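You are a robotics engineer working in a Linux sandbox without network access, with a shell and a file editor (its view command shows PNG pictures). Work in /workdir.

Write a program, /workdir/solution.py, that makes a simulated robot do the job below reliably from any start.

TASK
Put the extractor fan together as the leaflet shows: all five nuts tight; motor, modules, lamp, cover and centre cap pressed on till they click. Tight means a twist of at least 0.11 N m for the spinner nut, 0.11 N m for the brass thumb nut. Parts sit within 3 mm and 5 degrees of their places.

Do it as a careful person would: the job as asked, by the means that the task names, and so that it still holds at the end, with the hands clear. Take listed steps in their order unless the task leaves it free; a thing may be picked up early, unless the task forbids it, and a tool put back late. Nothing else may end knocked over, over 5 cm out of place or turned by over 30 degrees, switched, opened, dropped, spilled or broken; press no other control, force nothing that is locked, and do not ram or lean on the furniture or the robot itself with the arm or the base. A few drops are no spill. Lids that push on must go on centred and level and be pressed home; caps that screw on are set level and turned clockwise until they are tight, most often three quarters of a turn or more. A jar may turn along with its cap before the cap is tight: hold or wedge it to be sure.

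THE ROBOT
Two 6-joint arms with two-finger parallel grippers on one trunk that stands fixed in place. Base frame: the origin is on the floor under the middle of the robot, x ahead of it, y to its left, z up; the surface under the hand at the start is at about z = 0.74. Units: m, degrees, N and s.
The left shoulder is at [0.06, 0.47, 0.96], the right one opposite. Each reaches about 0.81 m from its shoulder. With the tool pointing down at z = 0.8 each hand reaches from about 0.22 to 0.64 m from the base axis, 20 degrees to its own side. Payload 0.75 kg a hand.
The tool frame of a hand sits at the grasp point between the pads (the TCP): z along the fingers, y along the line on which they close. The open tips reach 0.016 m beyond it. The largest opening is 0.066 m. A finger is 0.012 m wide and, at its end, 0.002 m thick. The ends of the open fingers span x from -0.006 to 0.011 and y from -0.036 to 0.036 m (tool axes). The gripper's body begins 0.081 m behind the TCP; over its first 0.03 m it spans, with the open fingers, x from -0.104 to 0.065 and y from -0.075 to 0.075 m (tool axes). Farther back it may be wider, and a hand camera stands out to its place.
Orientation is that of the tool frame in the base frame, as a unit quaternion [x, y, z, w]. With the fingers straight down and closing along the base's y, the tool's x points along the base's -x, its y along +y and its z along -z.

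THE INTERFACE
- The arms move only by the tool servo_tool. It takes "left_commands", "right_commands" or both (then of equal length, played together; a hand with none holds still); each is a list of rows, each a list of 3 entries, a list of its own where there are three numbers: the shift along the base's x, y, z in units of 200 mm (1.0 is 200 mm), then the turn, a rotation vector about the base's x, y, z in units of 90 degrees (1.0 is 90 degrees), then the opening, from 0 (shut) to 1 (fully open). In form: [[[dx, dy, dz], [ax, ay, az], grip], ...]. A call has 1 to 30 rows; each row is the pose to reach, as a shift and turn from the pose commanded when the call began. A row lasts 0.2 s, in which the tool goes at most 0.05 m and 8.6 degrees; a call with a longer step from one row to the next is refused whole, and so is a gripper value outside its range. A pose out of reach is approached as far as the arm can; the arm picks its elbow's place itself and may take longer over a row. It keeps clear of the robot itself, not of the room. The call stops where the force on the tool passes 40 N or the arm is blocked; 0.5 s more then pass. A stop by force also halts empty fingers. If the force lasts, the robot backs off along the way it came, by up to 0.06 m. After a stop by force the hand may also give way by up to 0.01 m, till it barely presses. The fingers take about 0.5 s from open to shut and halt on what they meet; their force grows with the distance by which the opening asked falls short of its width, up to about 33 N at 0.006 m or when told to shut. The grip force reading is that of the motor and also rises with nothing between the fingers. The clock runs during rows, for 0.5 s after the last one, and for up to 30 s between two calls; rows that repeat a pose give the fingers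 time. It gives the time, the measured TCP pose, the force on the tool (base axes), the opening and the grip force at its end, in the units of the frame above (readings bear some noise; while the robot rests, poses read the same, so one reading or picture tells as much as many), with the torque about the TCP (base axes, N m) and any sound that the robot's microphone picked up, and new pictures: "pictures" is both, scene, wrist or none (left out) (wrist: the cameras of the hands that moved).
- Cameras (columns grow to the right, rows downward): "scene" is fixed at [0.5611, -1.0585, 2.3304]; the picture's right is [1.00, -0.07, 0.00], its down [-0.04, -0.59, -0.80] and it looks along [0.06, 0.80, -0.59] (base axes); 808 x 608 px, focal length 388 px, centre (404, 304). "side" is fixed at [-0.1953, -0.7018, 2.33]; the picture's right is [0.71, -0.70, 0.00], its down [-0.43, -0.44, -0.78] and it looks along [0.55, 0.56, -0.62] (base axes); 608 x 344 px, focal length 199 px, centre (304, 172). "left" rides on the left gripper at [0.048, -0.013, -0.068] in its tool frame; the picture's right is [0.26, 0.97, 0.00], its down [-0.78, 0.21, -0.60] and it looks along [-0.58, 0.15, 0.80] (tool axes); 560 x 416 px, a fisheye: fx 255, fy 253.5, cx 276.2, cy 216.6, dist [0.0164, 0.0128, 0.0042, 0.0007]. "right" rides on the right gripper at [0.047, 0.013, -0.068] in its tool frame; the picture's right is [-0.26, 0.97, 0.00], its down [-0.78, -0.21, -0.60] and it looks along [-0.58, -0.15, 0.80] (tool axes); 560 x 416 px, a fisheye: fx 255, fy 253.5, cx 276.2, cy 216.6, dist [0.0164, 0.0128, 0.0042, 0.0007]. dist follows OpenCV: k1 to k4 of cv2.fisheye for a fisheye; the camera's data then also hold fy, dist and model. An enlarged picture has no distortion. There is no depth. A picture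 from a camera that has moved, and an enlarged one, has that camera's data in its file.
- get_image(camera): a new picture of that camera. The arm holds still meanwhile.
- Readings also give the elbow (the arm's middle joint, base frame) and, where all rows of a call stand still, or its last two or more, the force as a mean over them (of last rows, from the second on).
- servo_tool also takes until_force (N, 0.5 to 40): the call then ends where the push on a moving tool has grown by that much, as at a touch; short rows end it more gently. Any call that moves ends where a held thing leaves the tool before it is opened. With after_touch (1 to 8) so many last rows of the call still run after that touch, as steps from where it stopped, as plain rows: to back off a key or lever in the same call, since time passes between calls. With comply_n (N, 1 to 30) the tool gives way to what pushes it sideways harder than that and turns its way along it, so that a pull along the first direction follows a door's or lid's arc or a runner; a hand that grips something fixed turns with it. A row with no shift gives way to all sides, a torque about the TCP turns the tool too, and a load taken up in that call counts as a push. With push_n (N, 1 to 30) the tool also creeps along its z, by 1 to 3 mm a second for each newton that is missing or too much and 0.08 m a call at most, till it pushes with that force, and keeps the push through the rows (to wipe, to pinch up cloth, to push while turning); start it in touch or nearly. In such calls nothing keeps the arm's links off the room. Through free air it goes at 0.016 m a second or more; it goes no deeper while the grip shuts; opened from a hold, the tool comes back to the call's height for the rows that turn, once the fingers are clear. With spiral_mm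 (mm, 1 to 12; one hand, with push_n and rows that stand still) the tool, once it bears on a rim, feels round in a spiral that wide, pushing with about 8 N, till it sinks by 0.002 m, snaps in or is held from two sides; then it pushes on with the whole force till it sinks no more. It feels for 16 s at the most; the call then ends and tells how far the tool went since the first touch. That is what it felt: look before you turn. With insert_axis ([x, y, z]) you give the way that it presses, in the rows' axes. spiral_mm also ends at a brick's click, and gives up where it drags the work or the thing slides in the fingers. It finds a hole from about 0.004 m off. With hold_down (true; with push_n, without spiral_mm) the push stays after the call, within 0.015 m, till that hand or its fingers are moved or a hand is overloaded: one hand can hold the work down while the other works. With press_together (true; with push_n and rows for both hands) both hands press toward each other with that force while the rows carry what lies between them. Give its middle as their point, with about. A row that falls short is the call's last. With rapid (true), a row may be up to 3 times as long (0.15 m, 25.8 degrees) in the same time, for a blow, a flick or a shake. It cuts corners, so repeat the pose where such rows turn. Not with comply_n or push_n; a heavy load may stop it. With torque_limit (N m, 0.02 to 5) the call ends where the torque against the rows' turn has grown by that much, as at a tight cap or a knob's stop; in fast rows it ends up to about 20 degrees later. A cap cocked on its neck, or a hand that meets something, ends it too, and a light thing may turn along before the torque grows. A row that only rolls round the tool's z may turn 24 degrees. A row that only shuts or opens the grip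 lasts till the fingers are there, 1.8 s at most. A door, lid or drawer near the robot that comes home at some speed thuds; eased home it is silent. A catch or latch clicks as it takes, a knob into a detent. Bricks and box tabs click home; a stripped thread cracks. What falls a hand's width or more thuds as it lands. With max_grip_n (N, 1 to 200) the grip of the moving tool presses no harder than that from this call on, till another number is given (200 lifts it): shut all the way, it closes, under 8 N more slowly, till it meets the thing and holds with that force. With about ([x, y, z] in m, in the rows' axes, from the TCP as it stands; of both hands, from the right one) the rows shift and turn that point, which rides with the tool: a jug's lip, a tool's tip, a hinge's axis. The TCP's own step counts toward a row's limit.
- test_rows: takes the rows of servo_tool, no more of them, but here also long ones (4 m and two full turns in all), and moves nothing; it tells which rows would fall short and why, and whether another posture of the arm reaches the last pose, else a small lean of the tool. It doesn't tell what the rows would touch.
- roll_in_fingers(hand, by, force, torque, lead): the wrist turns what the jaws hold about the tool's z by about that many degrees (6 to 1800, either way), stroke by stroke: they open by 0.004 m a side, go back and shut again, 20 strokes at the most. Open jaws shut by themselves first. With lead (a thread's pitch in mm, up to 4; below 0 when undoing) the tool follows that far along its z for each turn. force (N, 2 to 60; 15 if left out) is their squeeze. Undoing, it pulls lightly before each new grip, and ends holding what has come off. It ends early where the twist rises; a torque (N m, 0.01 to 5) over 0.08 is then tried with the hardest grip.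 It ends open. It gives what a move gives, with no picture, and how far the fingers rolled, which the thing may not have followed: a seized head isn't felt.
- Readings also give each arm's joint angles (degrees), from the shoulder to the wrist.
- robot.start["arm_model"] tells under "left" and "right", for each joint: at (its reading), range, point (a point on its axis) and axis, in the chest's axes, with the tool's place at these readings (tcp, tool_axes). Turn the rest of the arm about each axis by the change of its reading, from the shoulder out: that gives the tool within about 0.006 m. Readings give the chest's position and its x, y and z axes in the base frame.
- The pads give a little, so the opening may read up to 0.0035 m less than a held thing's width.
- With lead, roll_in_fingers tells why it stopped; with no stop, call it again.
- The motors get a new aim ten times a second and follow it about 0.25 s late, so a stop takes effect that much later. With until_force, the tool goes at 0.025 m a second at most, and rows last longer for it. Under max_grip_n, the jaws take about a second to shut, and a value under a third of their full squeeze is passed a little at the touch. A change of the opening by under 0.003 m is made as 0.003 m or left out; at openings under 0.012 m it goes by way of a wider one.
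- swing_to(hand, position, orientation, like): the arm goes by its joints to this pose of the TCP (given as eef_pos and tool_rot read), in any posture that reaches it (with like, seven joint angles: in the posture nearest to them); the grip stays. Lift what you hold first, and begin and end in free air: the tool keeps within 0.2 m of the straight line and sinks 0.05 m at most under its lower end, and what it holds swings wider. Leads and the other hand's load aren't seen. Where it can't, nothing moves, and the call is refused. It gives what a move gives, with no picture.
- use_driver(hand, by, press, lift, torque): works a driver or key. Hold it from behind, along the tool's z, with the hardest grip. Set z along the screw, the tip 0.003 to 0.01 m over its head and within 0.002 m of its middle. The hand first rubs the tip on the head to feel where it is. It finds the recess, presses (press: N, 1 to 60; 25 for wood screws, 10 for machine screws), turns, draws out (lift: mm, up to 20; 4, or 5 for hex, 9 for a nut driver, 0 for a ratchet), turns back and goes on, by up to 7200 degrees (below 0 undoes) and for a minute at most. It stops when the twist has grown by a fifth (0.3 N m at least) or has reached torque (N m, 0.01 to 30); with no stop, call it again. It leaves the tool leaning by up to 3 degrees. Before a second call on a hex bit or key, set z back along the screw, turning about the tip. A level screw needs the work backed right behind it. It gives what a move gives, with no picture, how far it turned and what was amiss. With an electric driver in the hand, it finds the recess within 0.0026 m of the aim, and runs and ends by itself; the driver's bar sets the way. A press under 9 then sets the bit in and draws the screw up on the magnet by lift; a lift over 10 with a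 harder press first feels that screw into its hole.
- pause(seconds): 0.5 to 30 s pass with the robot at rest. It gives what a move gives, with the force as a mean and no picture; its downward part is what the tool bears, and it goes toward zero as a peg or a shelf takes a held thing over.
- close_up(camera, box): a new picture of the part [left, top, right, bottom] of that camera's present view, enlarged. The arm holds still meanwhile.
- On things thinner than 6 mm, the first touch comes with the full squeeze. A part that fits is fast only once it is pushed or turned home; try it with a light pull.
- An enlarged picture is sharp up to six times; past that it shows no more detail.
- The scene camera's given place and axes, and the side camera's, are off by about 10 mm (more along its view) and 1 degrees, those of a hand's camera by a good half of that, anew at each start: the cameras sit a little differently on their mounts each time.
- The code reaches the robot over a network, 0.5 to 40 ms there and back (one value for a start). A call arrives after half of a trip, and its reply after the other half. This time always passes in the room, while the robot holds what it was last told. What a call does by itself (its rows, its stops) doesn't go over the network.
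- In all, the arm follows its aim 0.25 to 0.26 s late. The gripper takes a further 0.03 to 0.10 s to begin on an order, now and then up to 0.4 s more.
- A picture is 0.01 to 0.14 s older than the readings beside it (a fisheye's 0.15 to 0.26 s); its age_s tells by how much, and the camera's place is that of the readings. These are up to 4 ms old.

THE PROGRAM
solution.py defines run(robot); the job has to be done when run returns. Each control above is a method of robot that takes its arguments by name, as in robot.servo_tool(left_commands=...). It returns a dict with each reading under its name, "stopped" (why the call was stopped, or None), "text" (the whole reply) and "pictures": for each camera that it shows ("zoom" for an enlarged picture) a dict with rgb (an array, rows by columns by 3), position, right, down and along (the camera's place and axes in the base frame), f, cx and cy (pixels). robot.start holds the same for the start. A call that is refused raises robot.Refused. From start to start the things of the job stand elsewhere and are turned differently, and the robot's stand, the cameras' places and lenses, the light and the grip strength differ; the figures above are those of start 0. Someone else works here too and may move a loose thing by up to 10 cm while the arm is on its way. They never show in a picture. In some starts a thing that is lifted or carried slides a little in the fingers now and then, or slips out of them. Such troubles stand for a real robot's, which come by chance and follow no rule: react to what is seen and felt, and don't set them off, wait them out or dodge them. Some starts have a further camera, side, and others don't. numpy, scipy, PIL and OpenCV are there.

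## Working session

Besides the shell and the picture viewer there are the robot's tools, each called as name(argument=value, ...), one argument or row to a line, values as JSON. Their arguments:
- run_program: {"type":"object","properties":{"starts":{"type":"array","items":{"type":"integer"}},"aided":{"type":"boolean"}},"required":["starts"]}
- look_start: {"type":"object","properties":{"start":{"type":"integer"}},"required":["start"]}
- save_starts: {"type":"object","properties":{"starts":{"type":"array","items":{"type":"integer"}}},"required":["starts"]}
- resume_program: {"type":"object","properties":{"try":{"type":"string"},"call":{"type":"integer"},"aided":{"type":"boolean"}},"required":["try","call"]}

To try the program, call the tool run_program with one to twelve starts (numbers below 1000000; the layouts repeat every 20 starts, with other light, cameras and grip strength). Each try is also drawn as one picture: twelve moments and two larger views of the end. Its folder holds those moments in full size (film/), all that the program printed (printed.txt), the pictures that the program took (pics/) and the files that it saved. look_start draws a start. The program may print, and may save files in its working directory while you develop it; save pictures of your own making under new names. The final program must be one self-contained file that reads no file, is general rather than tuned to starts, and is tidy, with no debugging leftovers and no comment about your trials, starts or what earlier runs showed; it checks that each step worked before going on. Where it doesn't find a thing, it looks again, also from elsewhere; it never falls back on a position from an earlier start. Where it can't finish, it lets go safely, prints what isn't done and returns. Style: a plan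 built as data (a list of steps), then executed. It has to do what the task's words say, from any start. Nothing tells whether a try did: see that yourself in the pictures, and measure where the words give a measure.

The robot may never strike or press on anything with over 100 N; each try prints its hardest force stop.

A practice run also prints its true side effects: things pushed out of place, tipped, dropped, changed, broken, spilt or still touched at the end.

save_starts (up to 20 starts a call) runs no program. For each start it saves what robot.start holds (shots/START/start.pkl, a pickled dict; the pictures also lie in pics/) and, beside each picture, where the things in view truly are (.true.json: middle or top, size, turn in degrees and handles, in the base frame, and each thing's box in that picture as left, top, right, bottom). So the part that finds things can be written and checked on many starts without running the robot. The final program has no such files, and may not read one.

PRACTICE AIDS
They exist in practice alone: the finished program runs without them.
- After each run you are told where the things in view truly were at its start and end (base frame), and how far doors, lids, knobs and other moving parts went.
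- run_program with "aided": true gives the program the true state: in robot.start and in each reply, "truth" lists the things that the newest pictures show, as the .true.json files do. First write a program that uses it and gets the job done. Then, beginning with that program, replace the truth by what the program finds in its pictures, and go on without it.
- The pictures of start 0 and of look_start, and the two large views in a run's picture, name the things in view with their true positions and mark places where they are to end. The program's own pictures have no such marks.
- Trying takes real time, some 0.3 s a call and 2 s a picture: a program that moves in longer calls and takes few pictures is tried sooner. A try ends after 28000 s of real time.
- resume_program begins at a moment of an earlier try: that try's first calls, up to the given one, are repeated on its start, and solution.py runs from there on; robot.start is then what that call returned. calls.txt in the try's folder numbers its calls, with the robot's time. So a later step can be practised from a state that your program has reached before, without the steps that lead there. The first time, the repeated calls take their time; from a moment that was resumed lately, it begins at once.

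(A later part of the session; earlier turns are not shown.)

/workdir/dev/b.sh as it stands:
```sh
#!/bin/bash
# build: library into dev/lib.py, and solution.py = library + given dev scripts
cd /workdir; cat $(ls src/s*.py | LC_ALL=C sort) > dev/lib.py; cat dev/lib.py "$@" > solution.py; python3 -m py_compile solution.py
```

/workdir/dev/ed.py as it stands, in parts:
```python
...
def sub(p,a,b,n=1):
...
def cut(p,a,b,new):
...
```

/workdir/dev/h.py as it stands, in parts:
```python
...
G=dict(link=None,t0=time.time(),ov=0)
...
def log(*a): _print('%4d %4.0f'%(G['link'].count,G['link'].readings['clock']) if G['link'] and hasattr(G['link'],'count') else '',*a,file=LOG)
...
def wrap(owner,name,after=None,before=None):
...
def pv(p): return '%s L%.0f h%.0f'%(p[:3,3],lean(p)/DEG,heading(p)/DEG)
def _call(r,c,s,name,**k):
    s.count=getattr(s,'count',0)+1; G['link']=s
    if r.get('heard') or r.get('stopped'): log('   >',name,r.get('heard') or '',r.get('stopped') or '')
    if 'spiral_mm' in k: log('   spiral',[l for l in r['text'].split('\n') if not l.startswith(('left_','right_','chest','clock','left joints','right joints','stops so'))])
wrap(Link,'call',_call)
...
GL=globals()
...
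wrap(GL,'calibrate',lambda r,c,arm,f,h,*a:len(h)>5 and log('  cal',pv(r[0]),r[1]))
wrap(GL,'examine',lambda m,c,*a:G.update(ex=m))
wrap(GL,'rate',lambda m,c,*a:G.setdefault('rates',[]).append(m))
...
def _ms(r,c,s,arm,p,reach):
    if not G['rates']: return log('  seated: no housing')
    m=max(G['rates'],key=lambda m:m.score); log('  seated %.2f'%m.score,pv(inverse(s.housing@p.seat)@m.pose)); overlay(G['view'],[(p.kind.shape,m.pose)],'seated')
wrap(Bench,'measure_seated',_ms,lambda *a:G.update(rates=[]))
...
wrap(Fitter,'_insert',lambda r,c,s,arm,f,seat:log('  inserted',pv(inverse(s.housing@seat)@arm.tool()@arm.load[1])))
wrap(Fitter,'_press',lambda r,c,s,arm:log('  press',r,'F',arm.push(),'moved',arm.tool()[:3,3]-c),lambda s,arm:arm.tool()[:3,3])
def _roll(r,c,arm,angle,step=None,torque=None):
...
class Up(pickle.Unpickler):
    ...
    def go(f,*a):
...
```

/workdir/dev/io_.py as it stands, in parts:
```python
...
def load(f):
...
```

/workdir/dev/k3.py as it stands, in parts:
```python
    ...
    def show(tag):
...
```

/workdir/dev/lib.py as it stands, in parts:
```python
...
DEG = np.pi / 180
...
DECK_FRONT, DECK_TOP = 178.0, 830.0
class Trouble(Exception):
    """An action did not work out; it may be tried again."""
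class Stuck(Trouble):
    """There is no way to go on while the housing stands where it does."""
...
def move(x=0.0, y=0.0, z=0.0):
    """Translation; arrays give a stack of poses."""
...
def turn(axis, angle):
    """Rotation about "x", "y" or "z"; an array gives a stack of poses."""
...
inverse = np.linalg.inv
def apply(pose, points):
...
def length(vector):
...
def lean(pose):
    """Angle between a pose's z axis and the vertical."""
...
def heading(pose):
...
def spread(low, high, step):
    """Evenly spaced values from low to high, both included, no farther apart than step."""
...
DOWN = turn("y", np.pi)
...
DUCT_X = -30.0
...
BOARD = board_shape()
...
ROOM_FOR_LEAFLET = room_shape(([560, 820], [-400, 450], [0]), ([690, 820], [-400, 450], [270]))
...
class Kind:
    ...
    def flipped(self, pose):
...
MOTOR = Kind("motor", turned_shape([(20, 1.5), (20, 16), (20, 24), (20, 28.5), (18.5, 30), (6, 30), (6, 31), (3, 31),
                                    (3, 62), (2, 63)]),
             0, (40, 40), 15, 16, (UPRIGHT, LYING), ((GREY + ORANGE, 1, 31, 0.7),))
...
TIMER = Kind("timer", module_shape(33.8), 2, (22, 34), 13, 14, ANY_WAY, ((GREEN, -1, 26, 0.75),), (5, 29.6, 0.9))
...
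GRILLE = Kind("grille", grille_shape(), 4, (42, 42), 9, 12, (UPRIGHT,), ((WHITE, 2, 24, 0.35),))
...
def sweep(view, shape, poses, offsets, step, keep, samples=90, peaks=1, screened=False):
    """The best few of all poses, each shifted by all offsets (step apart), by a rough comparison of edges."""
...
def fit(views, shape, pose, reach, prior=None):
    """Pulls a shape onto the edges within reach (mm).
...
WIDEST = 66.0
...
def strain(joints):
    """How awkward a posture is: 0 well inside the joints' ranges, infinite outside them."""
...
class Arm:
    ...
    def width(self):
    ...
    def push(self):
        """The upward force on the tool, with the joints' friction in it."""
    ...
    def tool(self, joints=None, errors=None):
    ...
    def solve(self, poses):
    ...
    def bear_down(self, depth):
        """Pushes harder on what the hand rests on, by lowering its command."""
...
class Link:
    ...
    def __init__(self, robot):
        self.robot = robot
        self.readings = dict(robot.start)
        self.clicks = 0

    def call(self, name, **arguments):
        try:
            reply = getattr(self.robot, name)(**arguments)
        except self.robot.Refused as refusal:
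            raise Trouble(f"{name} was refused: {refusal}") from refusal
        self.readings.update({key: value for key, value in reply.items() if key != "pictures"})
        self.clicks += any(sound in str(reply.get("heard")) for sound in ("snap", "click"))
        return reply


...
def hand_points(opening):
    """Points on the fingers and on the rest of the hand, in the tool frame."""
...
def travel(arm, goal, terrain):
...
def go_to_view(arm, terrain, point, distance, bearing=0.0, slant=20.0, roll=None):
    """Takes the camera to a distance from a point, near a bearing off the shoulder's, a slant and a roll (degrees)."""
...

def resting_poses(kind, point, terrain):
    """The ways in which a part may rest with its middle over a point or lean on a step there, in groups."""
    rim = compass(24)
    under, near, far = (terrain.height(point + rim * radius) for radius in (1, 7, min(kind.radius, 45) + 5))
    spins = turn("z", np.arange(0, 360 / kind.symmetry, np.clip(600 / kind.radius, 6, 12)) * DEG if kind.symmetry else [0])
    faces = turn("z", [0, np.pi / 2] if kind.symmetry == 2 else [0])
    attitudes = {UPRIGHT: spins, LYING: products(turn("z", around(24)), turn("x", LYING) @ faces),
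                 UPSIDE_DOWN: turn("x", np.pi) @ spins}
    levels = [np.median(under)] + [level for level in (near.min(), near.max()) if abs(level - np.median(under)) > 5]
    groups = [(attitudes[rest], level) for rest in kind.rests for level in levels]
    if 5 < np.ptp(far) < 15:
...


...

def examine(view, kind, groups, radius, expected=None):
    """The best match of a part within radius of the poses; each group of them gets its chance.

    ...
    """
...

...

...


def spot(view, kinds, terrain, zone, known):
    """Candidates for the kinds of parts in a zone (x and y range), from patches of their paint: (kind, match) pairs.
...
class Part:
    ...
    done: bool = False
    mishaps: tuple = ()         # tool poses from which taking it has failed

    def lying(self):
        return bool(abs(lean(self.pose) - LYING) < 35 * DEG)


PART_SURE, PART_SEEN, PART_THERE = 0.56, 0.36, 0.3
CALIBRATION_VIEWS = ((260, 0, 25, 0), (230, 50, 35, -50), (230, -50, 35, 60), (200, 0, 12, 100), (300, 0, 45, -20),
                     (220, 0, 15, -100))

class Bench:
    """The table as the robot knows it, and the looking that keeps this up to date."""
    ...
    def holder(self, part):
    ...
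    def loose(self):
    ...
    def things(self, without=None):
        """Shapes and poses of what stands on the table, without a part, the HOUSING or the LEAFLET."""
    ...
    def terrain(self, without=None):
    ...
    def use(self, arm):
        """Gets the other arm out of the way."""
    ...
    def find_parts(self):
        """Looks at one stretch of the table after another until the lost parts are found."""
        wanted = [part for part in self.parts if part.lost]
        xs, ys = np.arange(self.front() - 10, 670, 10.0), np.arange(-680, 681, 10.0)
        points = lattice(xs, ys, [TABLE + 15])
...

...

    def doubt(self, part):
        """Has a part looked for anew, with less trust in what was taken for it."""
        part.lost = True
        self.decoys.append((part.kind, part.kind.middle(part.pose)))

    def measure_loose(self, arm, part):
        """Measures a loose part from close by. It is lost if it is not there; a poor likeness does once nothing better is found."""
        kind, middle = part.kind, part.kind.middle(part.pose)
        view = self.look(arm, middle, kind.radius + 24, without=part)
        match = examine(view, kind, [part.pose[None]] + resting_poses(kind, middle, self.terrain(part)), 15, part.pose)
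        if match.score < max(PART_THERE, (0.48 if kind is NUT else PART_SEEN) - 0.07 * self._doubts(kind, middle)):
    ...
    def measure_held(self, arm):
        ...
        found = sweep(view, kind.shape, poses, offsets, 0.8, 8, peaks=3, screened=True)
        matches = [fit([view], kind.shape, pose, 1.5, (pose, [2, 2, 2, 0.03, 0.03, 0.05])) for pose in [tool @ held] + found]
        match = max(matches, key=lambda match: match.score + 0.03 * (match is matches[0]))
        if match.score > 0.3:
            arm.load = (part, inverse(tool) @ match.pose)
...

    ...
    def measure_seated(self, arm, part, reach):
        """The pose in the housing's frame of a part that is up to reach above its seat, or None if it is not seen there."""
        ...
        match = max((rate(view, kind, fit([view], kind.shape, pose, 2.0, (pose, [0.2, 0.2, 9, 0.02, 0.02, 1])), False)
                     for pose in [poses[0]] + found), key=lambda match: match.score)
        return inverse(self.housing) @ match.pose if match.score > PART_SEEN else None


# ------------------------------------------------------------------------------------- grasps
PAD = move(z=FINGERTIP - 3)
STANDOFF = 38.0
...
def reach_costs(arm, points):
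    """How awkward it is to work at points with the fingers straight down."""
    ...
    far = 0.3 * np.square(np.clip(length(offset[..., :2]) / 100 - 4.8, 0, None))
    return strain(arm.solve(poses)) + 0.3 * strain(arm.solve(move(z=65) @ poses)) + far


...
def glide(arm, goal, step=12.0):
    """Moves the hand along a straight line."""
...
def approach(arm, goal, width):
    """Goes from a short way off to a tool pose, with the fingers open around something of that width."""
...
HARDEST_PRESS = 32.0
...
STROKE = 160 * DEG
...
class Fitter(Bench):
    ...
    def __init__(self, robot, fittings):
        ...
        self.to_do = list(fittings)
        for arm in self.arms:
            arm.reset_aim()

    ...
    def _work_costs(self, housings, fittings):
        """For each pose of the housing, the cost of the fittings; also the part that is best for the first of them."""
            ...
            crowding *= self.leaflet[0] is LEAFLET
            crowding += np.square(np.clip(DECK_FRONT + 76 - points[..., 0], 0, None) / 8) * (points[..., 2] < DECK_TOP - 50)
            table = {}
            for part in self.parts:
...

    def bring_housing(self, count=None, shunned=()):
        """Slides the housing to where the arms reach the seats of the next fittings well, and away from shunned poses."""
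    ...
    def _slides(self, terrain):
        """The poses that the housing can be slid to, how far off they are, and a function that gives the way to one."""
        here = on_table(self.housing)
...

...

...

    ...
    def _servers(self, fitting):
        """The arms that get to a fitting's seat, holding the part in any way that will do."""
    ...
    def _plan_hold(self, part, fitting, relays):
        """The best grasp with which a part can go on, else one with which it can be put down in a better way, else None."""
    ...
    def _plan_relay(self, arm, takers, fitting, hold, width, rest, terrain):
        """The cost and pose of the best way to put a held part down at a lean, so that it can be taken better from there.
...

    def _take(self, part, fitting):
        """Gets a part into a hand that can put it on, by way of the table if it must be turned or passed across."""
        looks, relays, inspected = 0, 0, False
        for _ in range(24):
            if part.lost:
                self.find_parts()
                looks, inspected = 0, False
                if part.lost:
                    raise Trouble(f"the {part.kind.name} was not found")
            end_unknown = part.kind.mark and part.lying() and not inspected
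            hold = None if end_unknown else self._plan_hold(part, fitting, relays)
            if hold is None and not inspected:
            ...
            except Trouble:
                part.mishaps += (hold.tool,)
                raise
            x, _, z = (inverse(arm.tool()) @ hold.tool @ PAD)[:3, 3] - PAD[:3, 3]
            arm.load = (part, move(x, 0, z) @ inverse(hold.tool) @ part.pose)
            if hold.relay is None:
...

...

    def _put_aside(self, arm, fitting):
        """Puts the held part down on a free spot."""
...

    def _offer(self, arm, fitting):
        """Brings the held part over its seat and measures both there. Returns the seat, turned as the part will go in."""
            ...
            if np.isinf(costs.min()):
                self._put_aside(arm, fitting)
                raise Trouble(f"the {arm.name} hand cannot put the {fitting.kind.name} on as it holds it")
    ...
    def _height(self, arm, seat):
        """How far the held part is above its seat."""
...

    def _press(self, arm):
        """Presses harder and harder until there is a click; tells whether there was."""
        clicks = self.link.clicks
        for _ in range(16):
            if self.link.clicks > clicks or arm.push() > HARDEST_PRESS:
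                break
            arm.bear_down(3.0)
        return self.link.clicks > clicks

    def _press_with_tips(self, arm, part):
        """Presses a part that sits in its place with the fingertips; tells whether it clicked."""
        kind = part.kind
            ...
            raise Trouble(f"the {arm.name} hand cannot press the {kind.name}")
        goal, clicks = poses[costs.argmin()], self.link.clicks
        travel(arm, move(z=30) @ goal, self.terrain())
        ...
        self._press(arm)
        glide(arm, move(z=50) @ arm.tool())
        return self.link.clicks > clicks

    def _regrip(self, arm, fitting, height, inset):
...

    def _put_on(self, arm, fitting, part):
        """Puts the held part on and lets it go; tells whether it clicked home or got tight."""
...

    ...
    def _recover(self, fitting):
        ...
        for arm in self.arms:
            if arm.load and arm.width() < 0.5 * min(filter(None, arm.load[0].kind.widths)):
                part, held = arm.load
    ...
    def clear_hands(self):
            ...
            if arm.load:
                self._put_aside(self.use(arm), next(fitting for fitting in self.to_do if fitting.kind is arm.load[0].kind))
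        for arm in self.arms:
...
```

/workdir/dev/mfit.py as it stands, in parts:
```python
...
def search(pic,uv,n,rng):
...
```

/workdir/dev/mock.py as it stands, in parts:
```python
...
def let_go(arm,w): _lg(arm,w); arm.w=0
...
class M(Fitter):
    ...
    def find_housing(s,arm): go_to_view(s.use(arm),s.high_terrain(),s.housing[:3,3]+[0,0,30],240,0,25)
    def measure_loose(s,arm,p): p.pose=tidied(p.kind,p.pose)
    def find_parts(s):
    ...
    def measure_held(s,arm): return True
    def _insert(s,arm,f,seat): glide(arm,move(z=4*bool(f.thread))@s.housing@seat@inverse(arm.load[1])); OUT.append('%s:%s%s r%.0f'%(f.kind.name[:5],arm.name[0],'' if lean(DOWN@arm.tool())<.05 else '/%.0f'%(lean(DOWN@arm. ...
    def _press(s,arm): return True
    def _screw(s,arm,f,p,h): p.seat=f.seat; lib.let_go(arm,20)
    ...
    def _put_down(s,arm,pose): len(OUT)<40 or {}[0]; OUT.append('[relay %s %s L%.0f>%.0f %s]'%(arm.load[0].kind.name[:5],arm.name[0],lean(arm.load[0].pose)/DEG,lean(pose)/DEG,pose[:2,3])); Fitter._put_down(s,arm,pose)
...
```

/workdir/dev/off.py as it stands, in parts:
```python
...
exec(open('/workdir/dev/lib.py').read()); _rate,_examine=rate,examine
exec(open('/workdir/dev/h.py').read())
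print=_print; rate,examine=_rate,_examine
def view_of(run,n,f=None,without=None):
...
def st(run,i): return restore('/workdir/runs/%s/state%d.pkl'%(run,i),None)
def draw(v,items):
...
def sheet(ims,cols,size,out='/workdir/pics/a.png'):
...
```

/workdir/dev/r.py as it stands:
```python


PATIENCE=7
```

```bash
cd /workdir; cat > /tmp/a.py <<'E'
exec(open('/workdir/dev/off.py').read())
for n in (481,487,493,499):
    d=pickle.load(open('/workdir/runs/054_start57/v_%04d.pkl'%n,'rb')); T=d['tool']@move(z=STANDOFF)
    body=apply(T,hand_points(34)[1]); low=body[body[:,2]<880]
    print(n,T[:3,3],'tool x dir %.0f'%(heading(T)/DEG),'min x of body',low[:,0].min())
E
python3 /tmp/a.py; grep -h "TEXT" runs/0[345]*/log.txt | grep -o "hand out of reach[^]]*" | cut -c1-170 | sed 's/row [0-9]*//g' | sed 's/short by.*//' | sort | uniq -c; grep -l "robot's body" runs/*/log.txt
```

```text
481 [222.2 -15.4 750.9] tool x dir 27 min x of body 105.25248995652167
487 [220.8 -20.4 766.2] tool x dir 48 min x of body 103.1650787920263
493 [220.8 -21.2 766.8] tool x dir 85 min x of body 103.22459521009519
499 [220.3 -21.1 765.8] tool x dir 9 min x of body 102.74928534095758
      3 hand out of reach, approached as far as the arm can:  (: the arm would meet the robot's body; 
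runs/054_start57/log.txt
```

```bash
cd /workdir; grep -H "hold .* relay \[ *2[0-5]" runs/0[45]*/log.txt | cut -c6-130 | awk '{k=$1; $2=""; $3=""; if(k!=p || $0!=q) print; p=k; q=$0}' | cut -c1-120 | head -40; cat dev/mk2.sh; sed -n 1,200p dev/mock.py | cut -c1-220
```

```text
052_start24/log.txt:   hold right pitch 20 lean 20 w 20.0 relay [257.2 20. 740.3] L0 h120 2.0s
052_start24/log.txt:   hold right pitch 0 lean 0 w 20.0 relay [257.2 20. 740.3] L0 h54 3.2s
052_start24/log.txt:   hold right pitch 0 lean 0 w 20.0 relay [257.2 20. 740.3] L0 h54 4.3s
054_start57/log.txt:   hold right pitch 10 lean 10 w 20.0 relay [223. -20. 740.3] L0 h-126 1.3s
054_start57/log.txt:   hold right pitch 10 lean 10 w 20.0 relay [223. -20. 740.3] L0 h126 1.3s
054_start57/log.txt:   hold right pitch 10 lean 10 w 20.0 relay [223. -20. 740.3] L0 h126 1.8s
#!/bin/bash
cd /workdir/dev; export OMP_NUM_THREADS=1 OPENBLAS_NUM_THREADS=1
a=(); b=(); i=0; for n in "$@"; do if ((i++%2)); then a+=($n); else b+=($n); fi; done
python3 mock.py "${a[@]}" > /tmp/m0.txt 2>&1 & python3 mock.py "${b[@]}" > /tmp/m1.txt 2>&1; wait
sort -n /tmp/m0.txt /tmp/m1.txt | sed -E 's/ (motor|impel|spinn|lamp|humid|timer|termi|grill|thumb|centr):[lr](\/[0-9]+)? r[0-9]+//g; s/\[relay ([a-z]+) (.) L([0-9]+)>([0-9]+) \[[^]]*\]\]/\1:\2\3>\4/g' | cut -c1-600
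"""Kinematic mock: checks the planning only."""
import lib,json,glob,sys,time,pickle,traceback
from lib import *
np.set_printoptions(precision=0,suppress=True,linewidth=200)
NAMES={'fan motor':MOTOR,'impeller':IMPELLER,'spinner nut':SPINNER,'pilot lamp':LAMP,'humidity sensor':SENSOR,'timer module':TIMER,'terminal cover':COVER,'fan grille':GRILLE,'brass thumb nut':NUT,'brass centre cap':CAP}
START=pickle.load(open('/workdir/shots/0/start.pkl','rb'))
LEAF={0:(722,44,-6),1:(755,-22,-14),2:(696,172,-1),3:(731,-91,1),4:(733,172,16),5:(707,-51,-2),6:(738,-7,6),7:(756,-1,-9),8:(732,162,-1),9:(789,-65,-1),10:(743,-97,-3),11:(741,-26,-3),12:(756,-38,-7),13:(719,-51,-1),14:(
class Robot:
    start=START
    class Refused(Exception): pass
OUT=[]; ROWS=[0]
def _send(s,aims,rest,**k):
    q=np.array(aims)-Arm.SAG
    if (np.minimum(q-JOINT_LOW,JOINT_HIGH-q)<-3*DEG).any(): OUT.append('LIMIT%s'%(q[np.minimum(q-JOINT_LOW,JOINT_HIGH-q).min(1).argmin()]/DEG))
    if len(q)>1 and np.abs(np.diff(q,axis=0)).max()>40*DEG: OUT.append('JUMP')
    s.aim=aims[-1]; s.q=s.aim-s.sag-s.trend*s.PLAY; ROWS[0]+=len(aims)+rest+2.5
Arm._send=_send; _j=Arm.joints; Arm.joints=lambda s:s.q if hasattr(s,'q') else _j(s); Arm.reset_aim=lambda s:None
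Arm.width=lambda s:max(s.grip,getattr(s,'w',0)); Arm.push=lambda s:0
def grab(arm,goal,width): glide(arm,goal); arm.grip=0; arm.w=width-1.5
_lg=lib.let_go
def let_go(arm,w): _lg(arm,w); arm.w=0
lib.grab=grab; lib.let_go=let_go; lib.descend=lambda arm,goal,*a:glide(arm,goal)
class M(Fitter):
    def look(s,*a,**k): return None
    def measure_housing(s,*a,**k): return True
    def find_housing(s,arm): go_to_view(s.use(arm),s.high_terrain(),s.housing[:3,3]+[0,0,30],240,0,25)
    def measure_loose(s,arm,p): p.pose=tidied(p.kind,p.pose)
    def find_parts(s):
        for p in s.parts: p.lost=False
    def measure_held(s,arm): return True
    def _insert(s,arm,f,seat): glide(arm,move(z=4*bool(f.thread))@s.housing@seat@inverse(arm.load[1])); OUT.append('%s:%s%s r%.0f'%(f.kind.name[:5],arm.name[0],'' if lean(DOWN@arm.tool())<.05 else '/%.0f'%(lean(DOWN@arm.
    def _press(s,arm): return True
    def _screw(s,arm,f,p,h): p.seat=f.seat; lib.let_go(arm,20)
    def _see_seated(s,f,p,arm): return arm,p.seat
    def _put_down(s,arm,pose): len(OUT)<40 or {}[0]; OUT.append('[relay %s %s L%.0f>%.0f %s]'%(arm.load[0].kind.name[:5],arm.name[0],lean(arm.load[0].pose)/DEG,lean(pose)/DEG,pose[:2,3])); Fitter._put_down(s,arm,pose)
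    def _drag(s,arm,hold,w,way): OUT.append('[drag %s %s %.0f>%.0f]'%(arm.name[0],(way[-1]@move(DUCT_X))[:2,3],heading(way[0])/DEG,heading(way[-1])/DEG)); Fitter._drag(s,arm,hold,w,way)
def layout(n,rng):
    T={}
    for f in glob.glob('/workdir/shots/%d/pics/*.true.json'%(n%20)):
        d=json.load(open(f))
        for t in d if isinstance(d,list) else d['things']: T[(t['name'],tuple(t['centre']))]=t
    f=M(Robot(),[x for _,x in FITTINGS]); P=lambda t:move(t['centre'][0]*1000,t['centre'][1]*1000,TABLE)@turn('z',t['yaw']*DEG)
    for t in T.values():
        if 'housing' in t['name']: f.housing=P(t)@turn('z',rng.uniform(0,7)*(n>=20))
        if 'board' in t['name']: f.boards[int(t['centre'][1]<0)]=P(t)
    if 0 not in f.boards: f.boards[0]=move(430,f.housing[1,3]+340,TABLE)
    x,y,h=LEAF.get(n%20,(735,f.housing[1,3],0)); f.leaflet=(LEAFLET,move(x,y,TABLE)@turn('z',h*DEG)); G=f.terrain()
    L=[t for t in T.values() if t['name'] in NAMES]
    if len(L)<13: L.append(dict(name='brass thumb nut',centre=[.3,-.2,.755],yaw=0))
    for t in L:
        k=NAMES[t['name']]; p=next(p for p in f.parts if p.kind is k and p.lost); c=np.array(t['centre'])*1000; tilt=t.get('tilt',0)*DEG
        if n>=20 and not tilt and rng.random()<.15 and G.level_spots(c[None],k.radius+3)[0]: tilt=rng.choice(k.rests)
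        A=np.concatenate(resting_poses(k,c,G)); e=np.abs(lean(A)-tilt)+rng.random(len(A))*.01+(np.abs(k.middle(A)[:,2]-c[2])*.003)
        if tilt<1 and k.symmetry: e+=.05*np.abs(wrapped(heading(A)-t['yaw']*DEG,2*np.pi/k.symmetry))
        p.pose=A[e.argmin()]; p.lost=False
    return f
def scatter(f,rng):
    dy=rng.uniform(-150,150)-(f.boards[0][1,3]+f.boards[1][1,3])/2; dx=rng.uniform(375,450)-(f.boards[0][0,3]+f.boards[1][0,3])/2
    for i in (0,1): f.boards[i]=move(dx,dy)@f.boards[i]
    f.housing=move(dx,dy)@f.housing; f.leaflet=(LEAFLET,move(dx,dy)@f.leaflet[1])
    for p in f.parts: p.lost=True
    G=Terrain([(BOARD,on_table(b)) for b in f.boards.values()]); T=f.terrain(); nuts=0; placed=[]
    for p in sorted(f.parts,key=lambda p:-p.kind.radius):
        k=p.kind; side=0 if k in (MOTOR,IMPELLER,GRILLE,SPINNER) else 1
        if k is NUT: side=nuts%2; nuts+=1
        while True:
            c=np.r_[f.boards[side][:2,3]+rng.uniform(-1,1,2)*[160,145]+[10,0],0]
            if c[0]-k.radius<f.boards[side][0,3]-175 or any(length((c-q)[:2])<k.radius+r+18 for q,r in placed): continue
            if T.height(c+compass(24)*(k.radius+15)).max()>TABLE+9.5 or not any(np.isfinite(reach_costs(a,c+[0,0,765])) for a in f.arms): continue
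            break
        placed.append((c,k.radius)); groups=resting_poses(k,c,G); under=G.height(c+compass(24)*min(k.radius,6))
        if np.ptp(under)>5 and len(groups[-1])<200 and lean(groups[-1][0])>.02: A=groups[-1]
        else:
            rest=rng.choice(k.rests) if rng.random()<.15 and G.level_spots(c[None],k.radius+3)[0] else 0
            A=np.concatenate([g for g in groups if abs(lean(g[0])-rest)<.01]); A=A[G.gap(A,k.hull)>-.5] if (G.gap(A,k.hull)>-.5).any() else groups[-1]; A=A[k.middle(A)[:,2]<k.middle(A)[:,2].min()+1]
        p.pose=A[rng.integers(len(A))]; p.lost=False
    return f
def say(t):
    if not t.startswith('done'): OUT.append('!!'+t)
    if sum(o.startswith('!!') for o in OUT)>2: raise KeyError
if __name__=='__main__':
  for n in map(int,sys.argv[1:]):
    OUT.clear(); ROWS[0]=0; t0=time.time(); f=layout(n,np.random.default_rng(n)); f=scatter(f,np.random.default_rng(n)) if n>=200 else f; lib.print=say
    try: carry_out(f,PLAN[6:])
    except KeyError: OUT.append('FAILED')
    except Exception: OUT.append(traceback.format_exc())
    print(n,'%.0fs sim %.0f'%(time.time()-t0,ROWS[0]*.2),' '.join(OUT),flush=True)
```

```bash
cd /workdir; cp -r src /tmp/src_054; cat dev/ed.py; cat > /tmp/e.py <<'E'
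from ed import *
# --- clicks
sub('s4_','''        self.clicks = 0
''','''        self.clicked = False
''')
sub('s4_','''        self.clicks += any(''','''        self.clicked |= any(''')
# --- grille heading
sub('s5b','''def examine(view''','''def twirl(view, kind, match, spreads):
    """Shakes a match out of a wrong heading, which the round middle of a part does not show."""
    poses = match.pose @ turn("z", spread(-np.pi / kind.symmetry, np.pi / kind.symmetry, 2 / kind.radius))
    found = sweep(view, kind.shape, poses, np.zeros((1, 3)), 1.5, 3, 400, screened=True)
    return max([match] + [fit([view], kind.shape, pose, 2.5, (pose, spreads)) for pose in found], key=lambda match: match.score)


def examine(view''')
sub('s6_','''        matches = [fit([view], kind.shape, pose, 1.5, (pose, [2, 2, 2, 0.03, 0.03, 0.05])) for pose in [tool @ held] + found]
        match = max(matches, key=lambda match: match.score + 0.03 * (match is matches[0]))
''','''        matches = [fit([view], kind.shape, pose, 1.5, (pose, NEARBY)) for pose in [tool @ held] + found]
        match = max(matches, key=lambda match: match.score + 0.03 * (match is matches[0]))
        if kind is GRILLE:
            match = twirl(view, kind, match)
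''')
sub('s6_','''                     for pose in [poses[0]] + found), key=lambda match: match.score)
''','''                     for pose in [poses[0]] + found), key=lambda match: match.score)
        if kind is GRILLE:
            match = twirl(view, kind, match)
''')
sub('s5b','''def twirl(view, kind, match, spreads):''','''def twirl(view, kind, match):''')
sub('s5b','''(pose, spreads)) for pose in found], key''','''(pose, NEARBY)) for pose in found], key''')
sub('s5b','''def resting_poses(''','''NEARBY = [2, 2, 2, 0.03, 0.03, 0.05]


def resting_poses(''')
# --- searches end at some time; neighbours are looked for anew
sub('s6_','''PART_SURE, PART_SEEN, PART_THERE = 0.56, 0.36, 0.3
''','''PART_SURE, PART_SEEN, PART_THERE = 0.56, 0.36, 0.3
LAST_SEARCH = 3600.0    # s
''')
sub('s6_','''        wanted = [part for part in self.parts if part.lost]
        xs, ys''','''        if self.link.readings["clock"] > LAST_SEARCH:
            raise Trouble("there is no time left to search")
        wanted = [part for part in self.parts if part.lost]
        xs, ys''')
cut('s6_','    def doubt(self, part):','    def measure_loose(','''    def doubt(self, part):
        """Has a part looked for anew, with less trust in what was taken for it; after other troubles, its neighbours too."""
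        middle = part.kind.middle(part.pose)
        if part.troubles:
            for other in self.loose():
                other.lost = length(other.pose[:3, 3] - middle) < 150
        part.lost, part.troubles = True, part.troubles + 1
        self.decoys.append((part.kind, middle))

''')
sub('s6_','''    mishaps: tuple = ()         # tool poses from which taking it has failed
''','''    mishaps: tuple = ()         # tool poses from which taking it has failed
    doubted: bool = False
''')
sub('s6_','if part.troubles:','if part.doubted or part.mishaps:')
sub('s6_','part.lost, part.troubles = True, part.troubles + 1','part.lost = part.doubted = True')
# --- deck
sub('s8_','''            crowding += np.square(np.clip(DECK_FRONT + 76 - points[..., 0], 0, None) / 8) * (points[..., 2] < DECK_TOP - 50)
''','')
sub('s7_','''    return strain(arm.solve(poses)) + 0.3 * strain(arm.solve(move(z=65) @ poses)) + far''','''    deck = np.square(np.clip(DECK_FRONT + 76 - points[..., 0], 0, None) / 8) * (points[..., 2] < DECK_TOP - 50)
    return strain(arm.solve(poses)) + 0.3 * strain(arm.solve(move(z=65) @ poses)) + far + deck''')
# --- take
sub('s8_','''    def _take(self, part, fitting):''','''    def _fitting_of(self, part):
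        return next(fitting for fitting in self.to_do if fitting.kind is part.kind)

    def _find(self, part):
        if part.lost:
            self.find_parts()
        if part.lost:
            raise Trouble(f"the {part.kind.name} was not found")

    def _take(self, part):''')
sub('s8_','''        looks, relays, inspected = 0, 0, False
        for _ in range(24):
            if part.lost:
                self.find_parts()
                looks, inspected = 0, False
                if part.lost:
                    raise Trouble(f"the {part.kind.name} was not found")
''','''        looks, relays, inspected = 0, 0, False
        for _ in range(24):
            if part.lost:
                self._find(part)
                looks, inspected = 0, False
''')
sub('s8_','self._plan_hold(part, fitting, relays)','self._plan_hold(part, self._fitting_of(part), relays)')
sub('s8_','''                part.mishaps += (hold.tool,)
''','''                part.mishaps += (hold.tool,)
                if len(part.mishaps) > 1:
                    self.doubt(part)
''')
cut('s8_','    def _put_aside(self, arm, fitting):','    def _offer(','''    def _put_aside(self, arm):
        """Puts the held part down on a free spot."""
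        part, held = arm.load
        for rest in part.kind.rests:
            _, pose = self._plan_relay(arm, self.arms, self._fitting_of(part), inverse(held), arm.width(), rest, self.terrain())
            if pose is not None:
                return self._put_down(self.use(arm), pose)
        raise Trouble(f"there is no room to put the {part.kind.name} down")

    def _make_room(self, part):
        """Moves the next loose part away, if it leaves the fingers little room around a part."""
        gaps = {other: length(other.kind.middle(other.pose)[:2] - part.kind.middle(part.pose)[:2]) - other.kind.radius
                for other in self.loose() if other is not part}
        if gaps and min(gaps.values()) < part.kind.radius + 15:
            self._put_aside(self._take(min(gaps, key=gaps.get)))

''')
sub('s8_','self._put_aside(arm, fitting)','self._put_aside(arm)',3)
cut('s8_','    def _press(self, arm):','    def _press_with_tips(','''    def _press(self, arm):
        """Presses harder and harder until there is a click."""
        for _ in range(16):
            if self.link.clicked or arm.push() > HARDEST_PRESS:
                return
            arm.bear_down(3.0)

''')
sub('s8_','''with the fingertips; tells whether it clicked."""''','''with the fingertips."""''')
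sub('s8_','goal, clicks = poses[costs.argmin()], self.link.clicks','goal = poses[costs.argmin()]')
sub('s8_','''        glide(arm, move(z=50) @ arm.tool())
        return self.link.clicks > clicks
''','''        glide(arm, move(z=50) @ arm.tool())
''')
cut('s8_','    def _put_on(self','        for arm in self.arms:\n            if arm.load and arm.width() < 0.5','''    def _screw_on(self, arm, fitting, part, height):
        """Goes to a nut that stands on its thread at a height, and turns it down."""
        poses = self.housing @ part.seat @ move(z=height + part.kind.tips + 3) @ MOTOR.spins @ DOWN @ inverse(PAD)
        goal = poses[np.abs(arm.solve(poses)[:, 5] + STROKE - 15 * DEG).argmin()]
        travel(arm, goal @ move(z=-STANDOFF), self.terrain())
        approach(arm, goal, part.kind.widths[0])
        self._screw(arm, fitting, part, height)

    def _put_on(self, arm, fitting, part):
        """Puts the held part on, presses or screws it home, and lets it go."""
        seat = self._offer(arm, fitting)
        self.link.clicked = False
        self._insert(arm, fitting, seat)
        if fitting.thread:
            if self._height(arm, seat) < 2.5:
                self.measure_held(arm)
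            if self._height(arm, seat) < 1.5:
                self._put_aside(arm)
                part.pose = part.kind.flipped(part.pose)
                raise Trouble(f"the {fitting.kind.name} slid over the thread, so it is the wrong way up")
            self.housing = move(*0.7 * (arm.tool() @ arm.load[1] - self.housing @ seat)[:2, 3]) @ self.housing
            return self._screw(arm, fitting, part, fitting.thread.span)
        if fitting.clicks:
            self._press(arm)
        if not self.link.clicked and self._height(arm, seat) > fitting.inside + (0 if fitting.clicks else 1):
            raise Trouble(f"the {fitting.kind.name} did not go in")
        part.seat = seat
        let_go(arm, fitting.kind.widths[0] if fitting.kind is not TIMER else 0)

    def _see_seated(self, fitting, part, arm):
        """Makes sure that a part which was let go on the housing is in its place; gives the arm that looked and its pose there."""
        seen = None
        for bearing in (None, 30, -30):
            if bearing is not None:
                arm = self.use(min(self.arms, key=lambda arm: min(reach_costs(arm, (self.housing @ part.seat)[:3, 3]), 99)))
                arm.grip = WIDEST
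                self.find_housing(arm)
                go_to_view(arm, self.terrain(), part.kind.middle(self.housing @ part.seat), 140 + part.kind.radius, bearing, 22)
            pose = self.measure_seated(arm, part, fitting.entry) if arm else None
            if pose is not None:
                seen, off = pose, inverse(part.seat) @ pose
                turned = part.kind is GRILLE and abs(heading(off)) > 3 * DEG
                if length(off[:2, 3]) < 2.8 and off[2, 3] < fitting.inside + 0.3 and lean(off) < 8 * DEG and not turned:
                    return arm, pose
        self._unseat(part, seen)
        raise Trouble(f"the {part.kind.name} is not in its place")

    def _unseat(self, part, pose):
        """Counts a part on the housing as loose again: at the pose where it was seen there, else as lost."""
        part.pose, part.lost, part.seat = self.housing @ (part.seat if pose is None else pose), pose is None, None

    def fit_part(self, fitting):
        """Carries out a fitting and makes sure that it worked, trying again in whatever way is called for."""
        part = self._work_costs(self.housing[None], [other for other in self.to_do if other.kind is fitting.kind])[1]
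        self.link.clicked, shunned = False, []
        for attempt in range(8):
            try:
                for arm in self.arms:
                    if arm.load and (arm.load[0] is not part or attempt % 3 == 2):
                        self._put_aside(arm)
                arm = None if part.seat is not None else self.holder(part) or self._fetch(fitting, part, shunned)
                if arm:
                    self._put_on(arm, fitting, part)
                self._make_fast(fitting, part, arm)
                self.to_do.remove(fitting)
                part.done = True
                return
            except Trouble as trouble:
                print(f"{fitting.kind.name}: {trouble}; trying again")
                shunned += [self.housing] * (isinstance(trouble, Stuck) or attempt == 4)
                self._recover(fitting)
        raise Trouble(f"the {fitting.kind.name} could not be fitted")

    def _fetch(self, fitting, part, shunned):
        """Gets a part into a hand, having moved the housing if that helps; shunned are its poses at which that failed."""
        self._find(part)
        if shunned:
            self._make_room(part)
        if shunned or self._work_costs(self.housing[None], [fitting])[0][0] > 4:
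            self.bring_housing(1, shunned)
        if not self._servers(fitting):
            raise Stuck(f"no hand gets to the place of the {fitting.kind.name}")
        return self._take(part)

    def _make_fast(self, fitting, part, arm):
        """Sees to it that a part on the housing is all the way home; the arm, if any, has just put it on."""
        if fitting.clicks:
            if not self.link.clicked:
                arm, pose = self._see_seated(fitting, part, arm)
                self._press_with_tips(arm, part)
                if not self.link.clicked:
                    self._unseat(part, pose)
                    raise Trouble(f"the {fitting.kind.name} does not click")
            return
        for _ in range(3):
            tightened = arm is not None
            arm, pose = self._see_seated(fitting, part, arm)
            height = max(pose[2, 3] - part.seat[2, 3], 0)
            if not fitting.thread or tightened and height < 2.0:
                return
            self._screw_on(arm, fitting, part, height)
        raise Trouble(f"the {fitting.kind.name} does not go all the way home")

    def _recover(self, fitting):
        """Gets the hands free after a trouble; a part that has left the fingers is looked for at its seat or below."""
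''')
sub('s8_','''            if arm.load and arm.width() < 0.5 * min(filter(None, arm.load[0].kind.widths)):''','''            if arm.load and (self.link.clicked or arm.width() < 0.5 * min(filter(None, arm.load[0].kind.widths))):''')
sub('s8_','''self._put_aside(self.use(arm), next(fitting for fitting in self.to_do if fitting.kind is arm.load[0].kind))''','''self._put_aside(arm)''')
sub('dev/h.py',"log('  press',r,","log('  press',s.link.clicked,")
sub('dev/h.py',"""    if not G['rates']: return log('  seated: no housing')
    m=max(G['rates'],key=lambda m:m.score);""","""    if not G['rates']: return log('  seated: no housing')
    m=G['tw'] if p.kind is GRILLE else max(G['rates'],key=lambda m:m.score);""")
sub('dev/h.py',"wrap(GL,'examine',","wrap(GL,'twirl',lambda m,c,v,k,o:(G.update(tw=m),log('  twirl %.2f > %.2f by %.1f'%(o.score,m.score,heading(inverse(o.pose)@m.pose)/DEG))))\nwrap(GL,'examine',")
sub('dev/h.py',"""    s.count=getattr(s,'count',0)+1; G['link']=s
""","""    s.count=getattr(s,'count',0)+1; G['link']=s
    if s.count>1700: raise Abort
""")
sub('dev/mock.py',"def _press(s,arm): return True","def _press(s,arm): s.link.clicked=True")
E
cd dev; PYTHONPATH=. python3 /tmp/e.py; cd ..; dev/b.sh dev/r.py dev/h.py; grep -n "clicks" src/*.py | cut -c1-150
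```

```text
import glob
def path(p): return '/workdir/'+p if '/' in p else glob.glob('/workdir/src/'+p+'*')[0]
def sub(p,a,b,n=1):
    p=path(p); s=open(p).read()
    assert s.count(a)>=1,('missing',p,a[:60])
    assert n==0 or s.count(a)==n,('count',s.count(a),p,a[:60])
    open(p,'w').write(s.replace(a,b))
def cut(p,a,b,new):
    p=path(p); s=open(p).read(); i=s.index(a); j=s.index(b,i+1) if b else len(s)
    open(p,'w').write(s[:i]+new+s[j:])
src/s8_fitter.py:17:    clicks: bool = False
src/s8_fitter.py:22:        return (21 if self.clicks or self.kind is GRILLE else 1 if self.thread else 11) * DEG
src/s8_fitter.py:487:        if fitting.clicks:
src/s8_fitter.py:489:        if not self.link.clicked and self._height(arm, seat) > fitting.inside + (0 if fitting.clicks else 1):
src/s8_fitter.py:551:        if fitting.clicks:
src/s9_plan.py:4:    ("press the motor in", Fitting(MOTOR, move(DUCT_X, 0, 6), 13.7, 5.0, clicks=True)),
src/s9_plan.py:7:    ("press the lamp in", Fitting(LAMP, move(SOCKET_X, -58, PLATE_TOP), 7.3, 4.5, clicks=True)),
src/s9_plan.py:8:    ("press the humidity sensor in", Fitting(SENSOR, move(SOCKET_X, -8, PLATE_TOP), 7.7, 4.9, clicks=True)),
src/s9_plan.py:9:    ("press the timer in", Fitting(TIMER, move(SOCKET_X, 42, PLATE_TOP), 7.7, 5.4, clicks=True)),
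src/s9_plan.py:10:    ("press the cover on", Fitting(COVER, move(SOCKET_X, 20, PLATE_TOP), 7.7, 2.7, clicks=True, hover=38)),
src/s9_plan.py:14:    ("press the centre cap on", Fitting(CAP, move(DUCT_X, 0, 82.6), 5.4, 2.8, clicks=True)),
```

```bash
cd /workdir; cat > /tmp/a.py <<'E'
exec(open('/workdir/dev/off.py').read())
import re,time
log=lambda *a:None
ims=[]
for d in sorted(glob.glob('/workdir/runs/054_*'))+sorted(glob.glob('/workdir/runs/053_*'))[:6]:
    r=d.split('/')[-1]; t=open(d+'/log.txt').read()
    if '== 15' not in t: continue
    b=t[t.index('== 14'):t.index('== 15')]
    m=re.search(r'(\d+) +\d+ +held \S+ \[([^]]*)\]',b); n=int(m[1]); pos=np.array(m[2].split(),float)
    s=int(re.search(r'(\d+) +\d+ +seated',b)[1])
    f=st(r,14); part=next(p for p in f.parts if p.kind is GRILLE); arm=f.arms['hold right' in b.split('grab')[0].split('loose')[-1]]
    def look(a,point,radius,without=None):
        v=view_of(r,N); v.screens+=[(sh,p) for sh,p in f.things(without) if sh not in (BOARD,ROOM_FOR_LEAFLET)]
        if a.load: v.screens.append((GRILLE.shape,T@a.load[1]))
        G['view']=v; return v
    f.look=look; N=n; T=pickle.load(open(d+'/v_%04d.pkl'%n,'rb'))['tool']; arm.tool=lambda *a:T; arm.width=lambda:40
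    seat=move(DUCT_X,0,64.5); held=inverse(T)@f.housing@seat; held[:3,3]=pos; arm.load=(part,held)
    t0=time.time(); f.measure_held(arm); t1=time.time()-t0; m=G['tw']; a='held %.2f turned %.1f %.1fs'%(m.score,heading(inverse(held)@arm.load[1])/DEG,t1)
    if r[-2:] in('56','58'): ims.append(draw(G['view'],[(GRILLE.shape,m.pose)]))
    arm.load=None; part.seat=seat; N=s; f.housing=st(r,15).housing; G['rates']=[]
    try: p=Bench.measure_seated.__closure__[[type(c.cell_contents).__name__=='function' and c.cell_contents.__name__=='measure_seated' for c in Bench.measure_seated.__closure__].index(True)].cell_contents(f,arm,part,13)
    except Exception as e: raise
    print(r,a,'| seated %.2f'%G['tw'].score,p is not None and pv(inverse(seat)@p))
    if r[-2:] in('56','58'): ims.append(draw(G['view'],[(GRILLE.shape,G['tw'].pose)]))
sheet(ims,2,560)
E
python3 /tmp/a.py 2>&1 | tail -30
```

```text
054_start43 held 0.65 turned 0.0 0.8s | seated 0.71 [0.9 0.2 0.5] L0 h0
054_start44 held 0.63 turned 0.4 0.7s | seated 0.66 [1.2 0.1 1. ] L0 h-0
054_start45 held 0.67 turned 0.2 0.7s | seated 0.72 [0.1 0.8 0.7] L0 h0
054_start46 held 0.66 turned -0.3 1.1s | seated 0.70 [-0.4 -0.5  0.8] L0 h0
054_start47 held 0.67 turned -0.2 1.1s | seated 0.68 [0.2 0.7 0.4] L0 h-0
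054_start50 held 0.64 turned 0.0 0.7s | seated 0.67 [0.6 0.7 0.6] L0 h-0
054_start52 held 0.66 turned 0.2 0.7s | seated 0.72 [0.6 0.7 0.4] L0 h0
054_start53 held 0.62 turned 0.1 1.1s | seated 0.68 [0.7 0.6 0.7] L0 h-0
054_start56 held 0.70 turned -3.6 0.7s | seated 0.74 [-2.5  0.8  0.7] L0 h-10
054_start57 held 0.64 turned -0.4 0.7s | seated 0.71 [0.4 0.8 0.5] L0 h-0
054_start58 held 0.65 turned 3.7 0.6s | seated 0.40 [-1.5 -0.7  4.9] L4 h13
053_start21 held 0.67 turned 0.0 0.7s | seated 0.74 [0.4 0.6 0.7] L0 h0
053_start23 held 0.64 turned 0.7 0.7s | seated 0.71 [0.4 0.8 0.4] L0 h0
053_start25 held 0.63 turned 0.3 0.7s | seated 0.69 [0.2 0.9 0.4] L0 h-0
053_start26 held 0.62 turned 0.5 1.1s | seated 0.72 [0.7 0.5 1.2] L0 h0
053_start27 held 0.61 turned 0.2 0.7s | seated 0.65 [ 0.2 -1.2  0.7] L0 h0
053_start29 held 0.67 turned 0.6 1.1s | seated 0.71 [0.2 0.  0.3] L0 h-0
```

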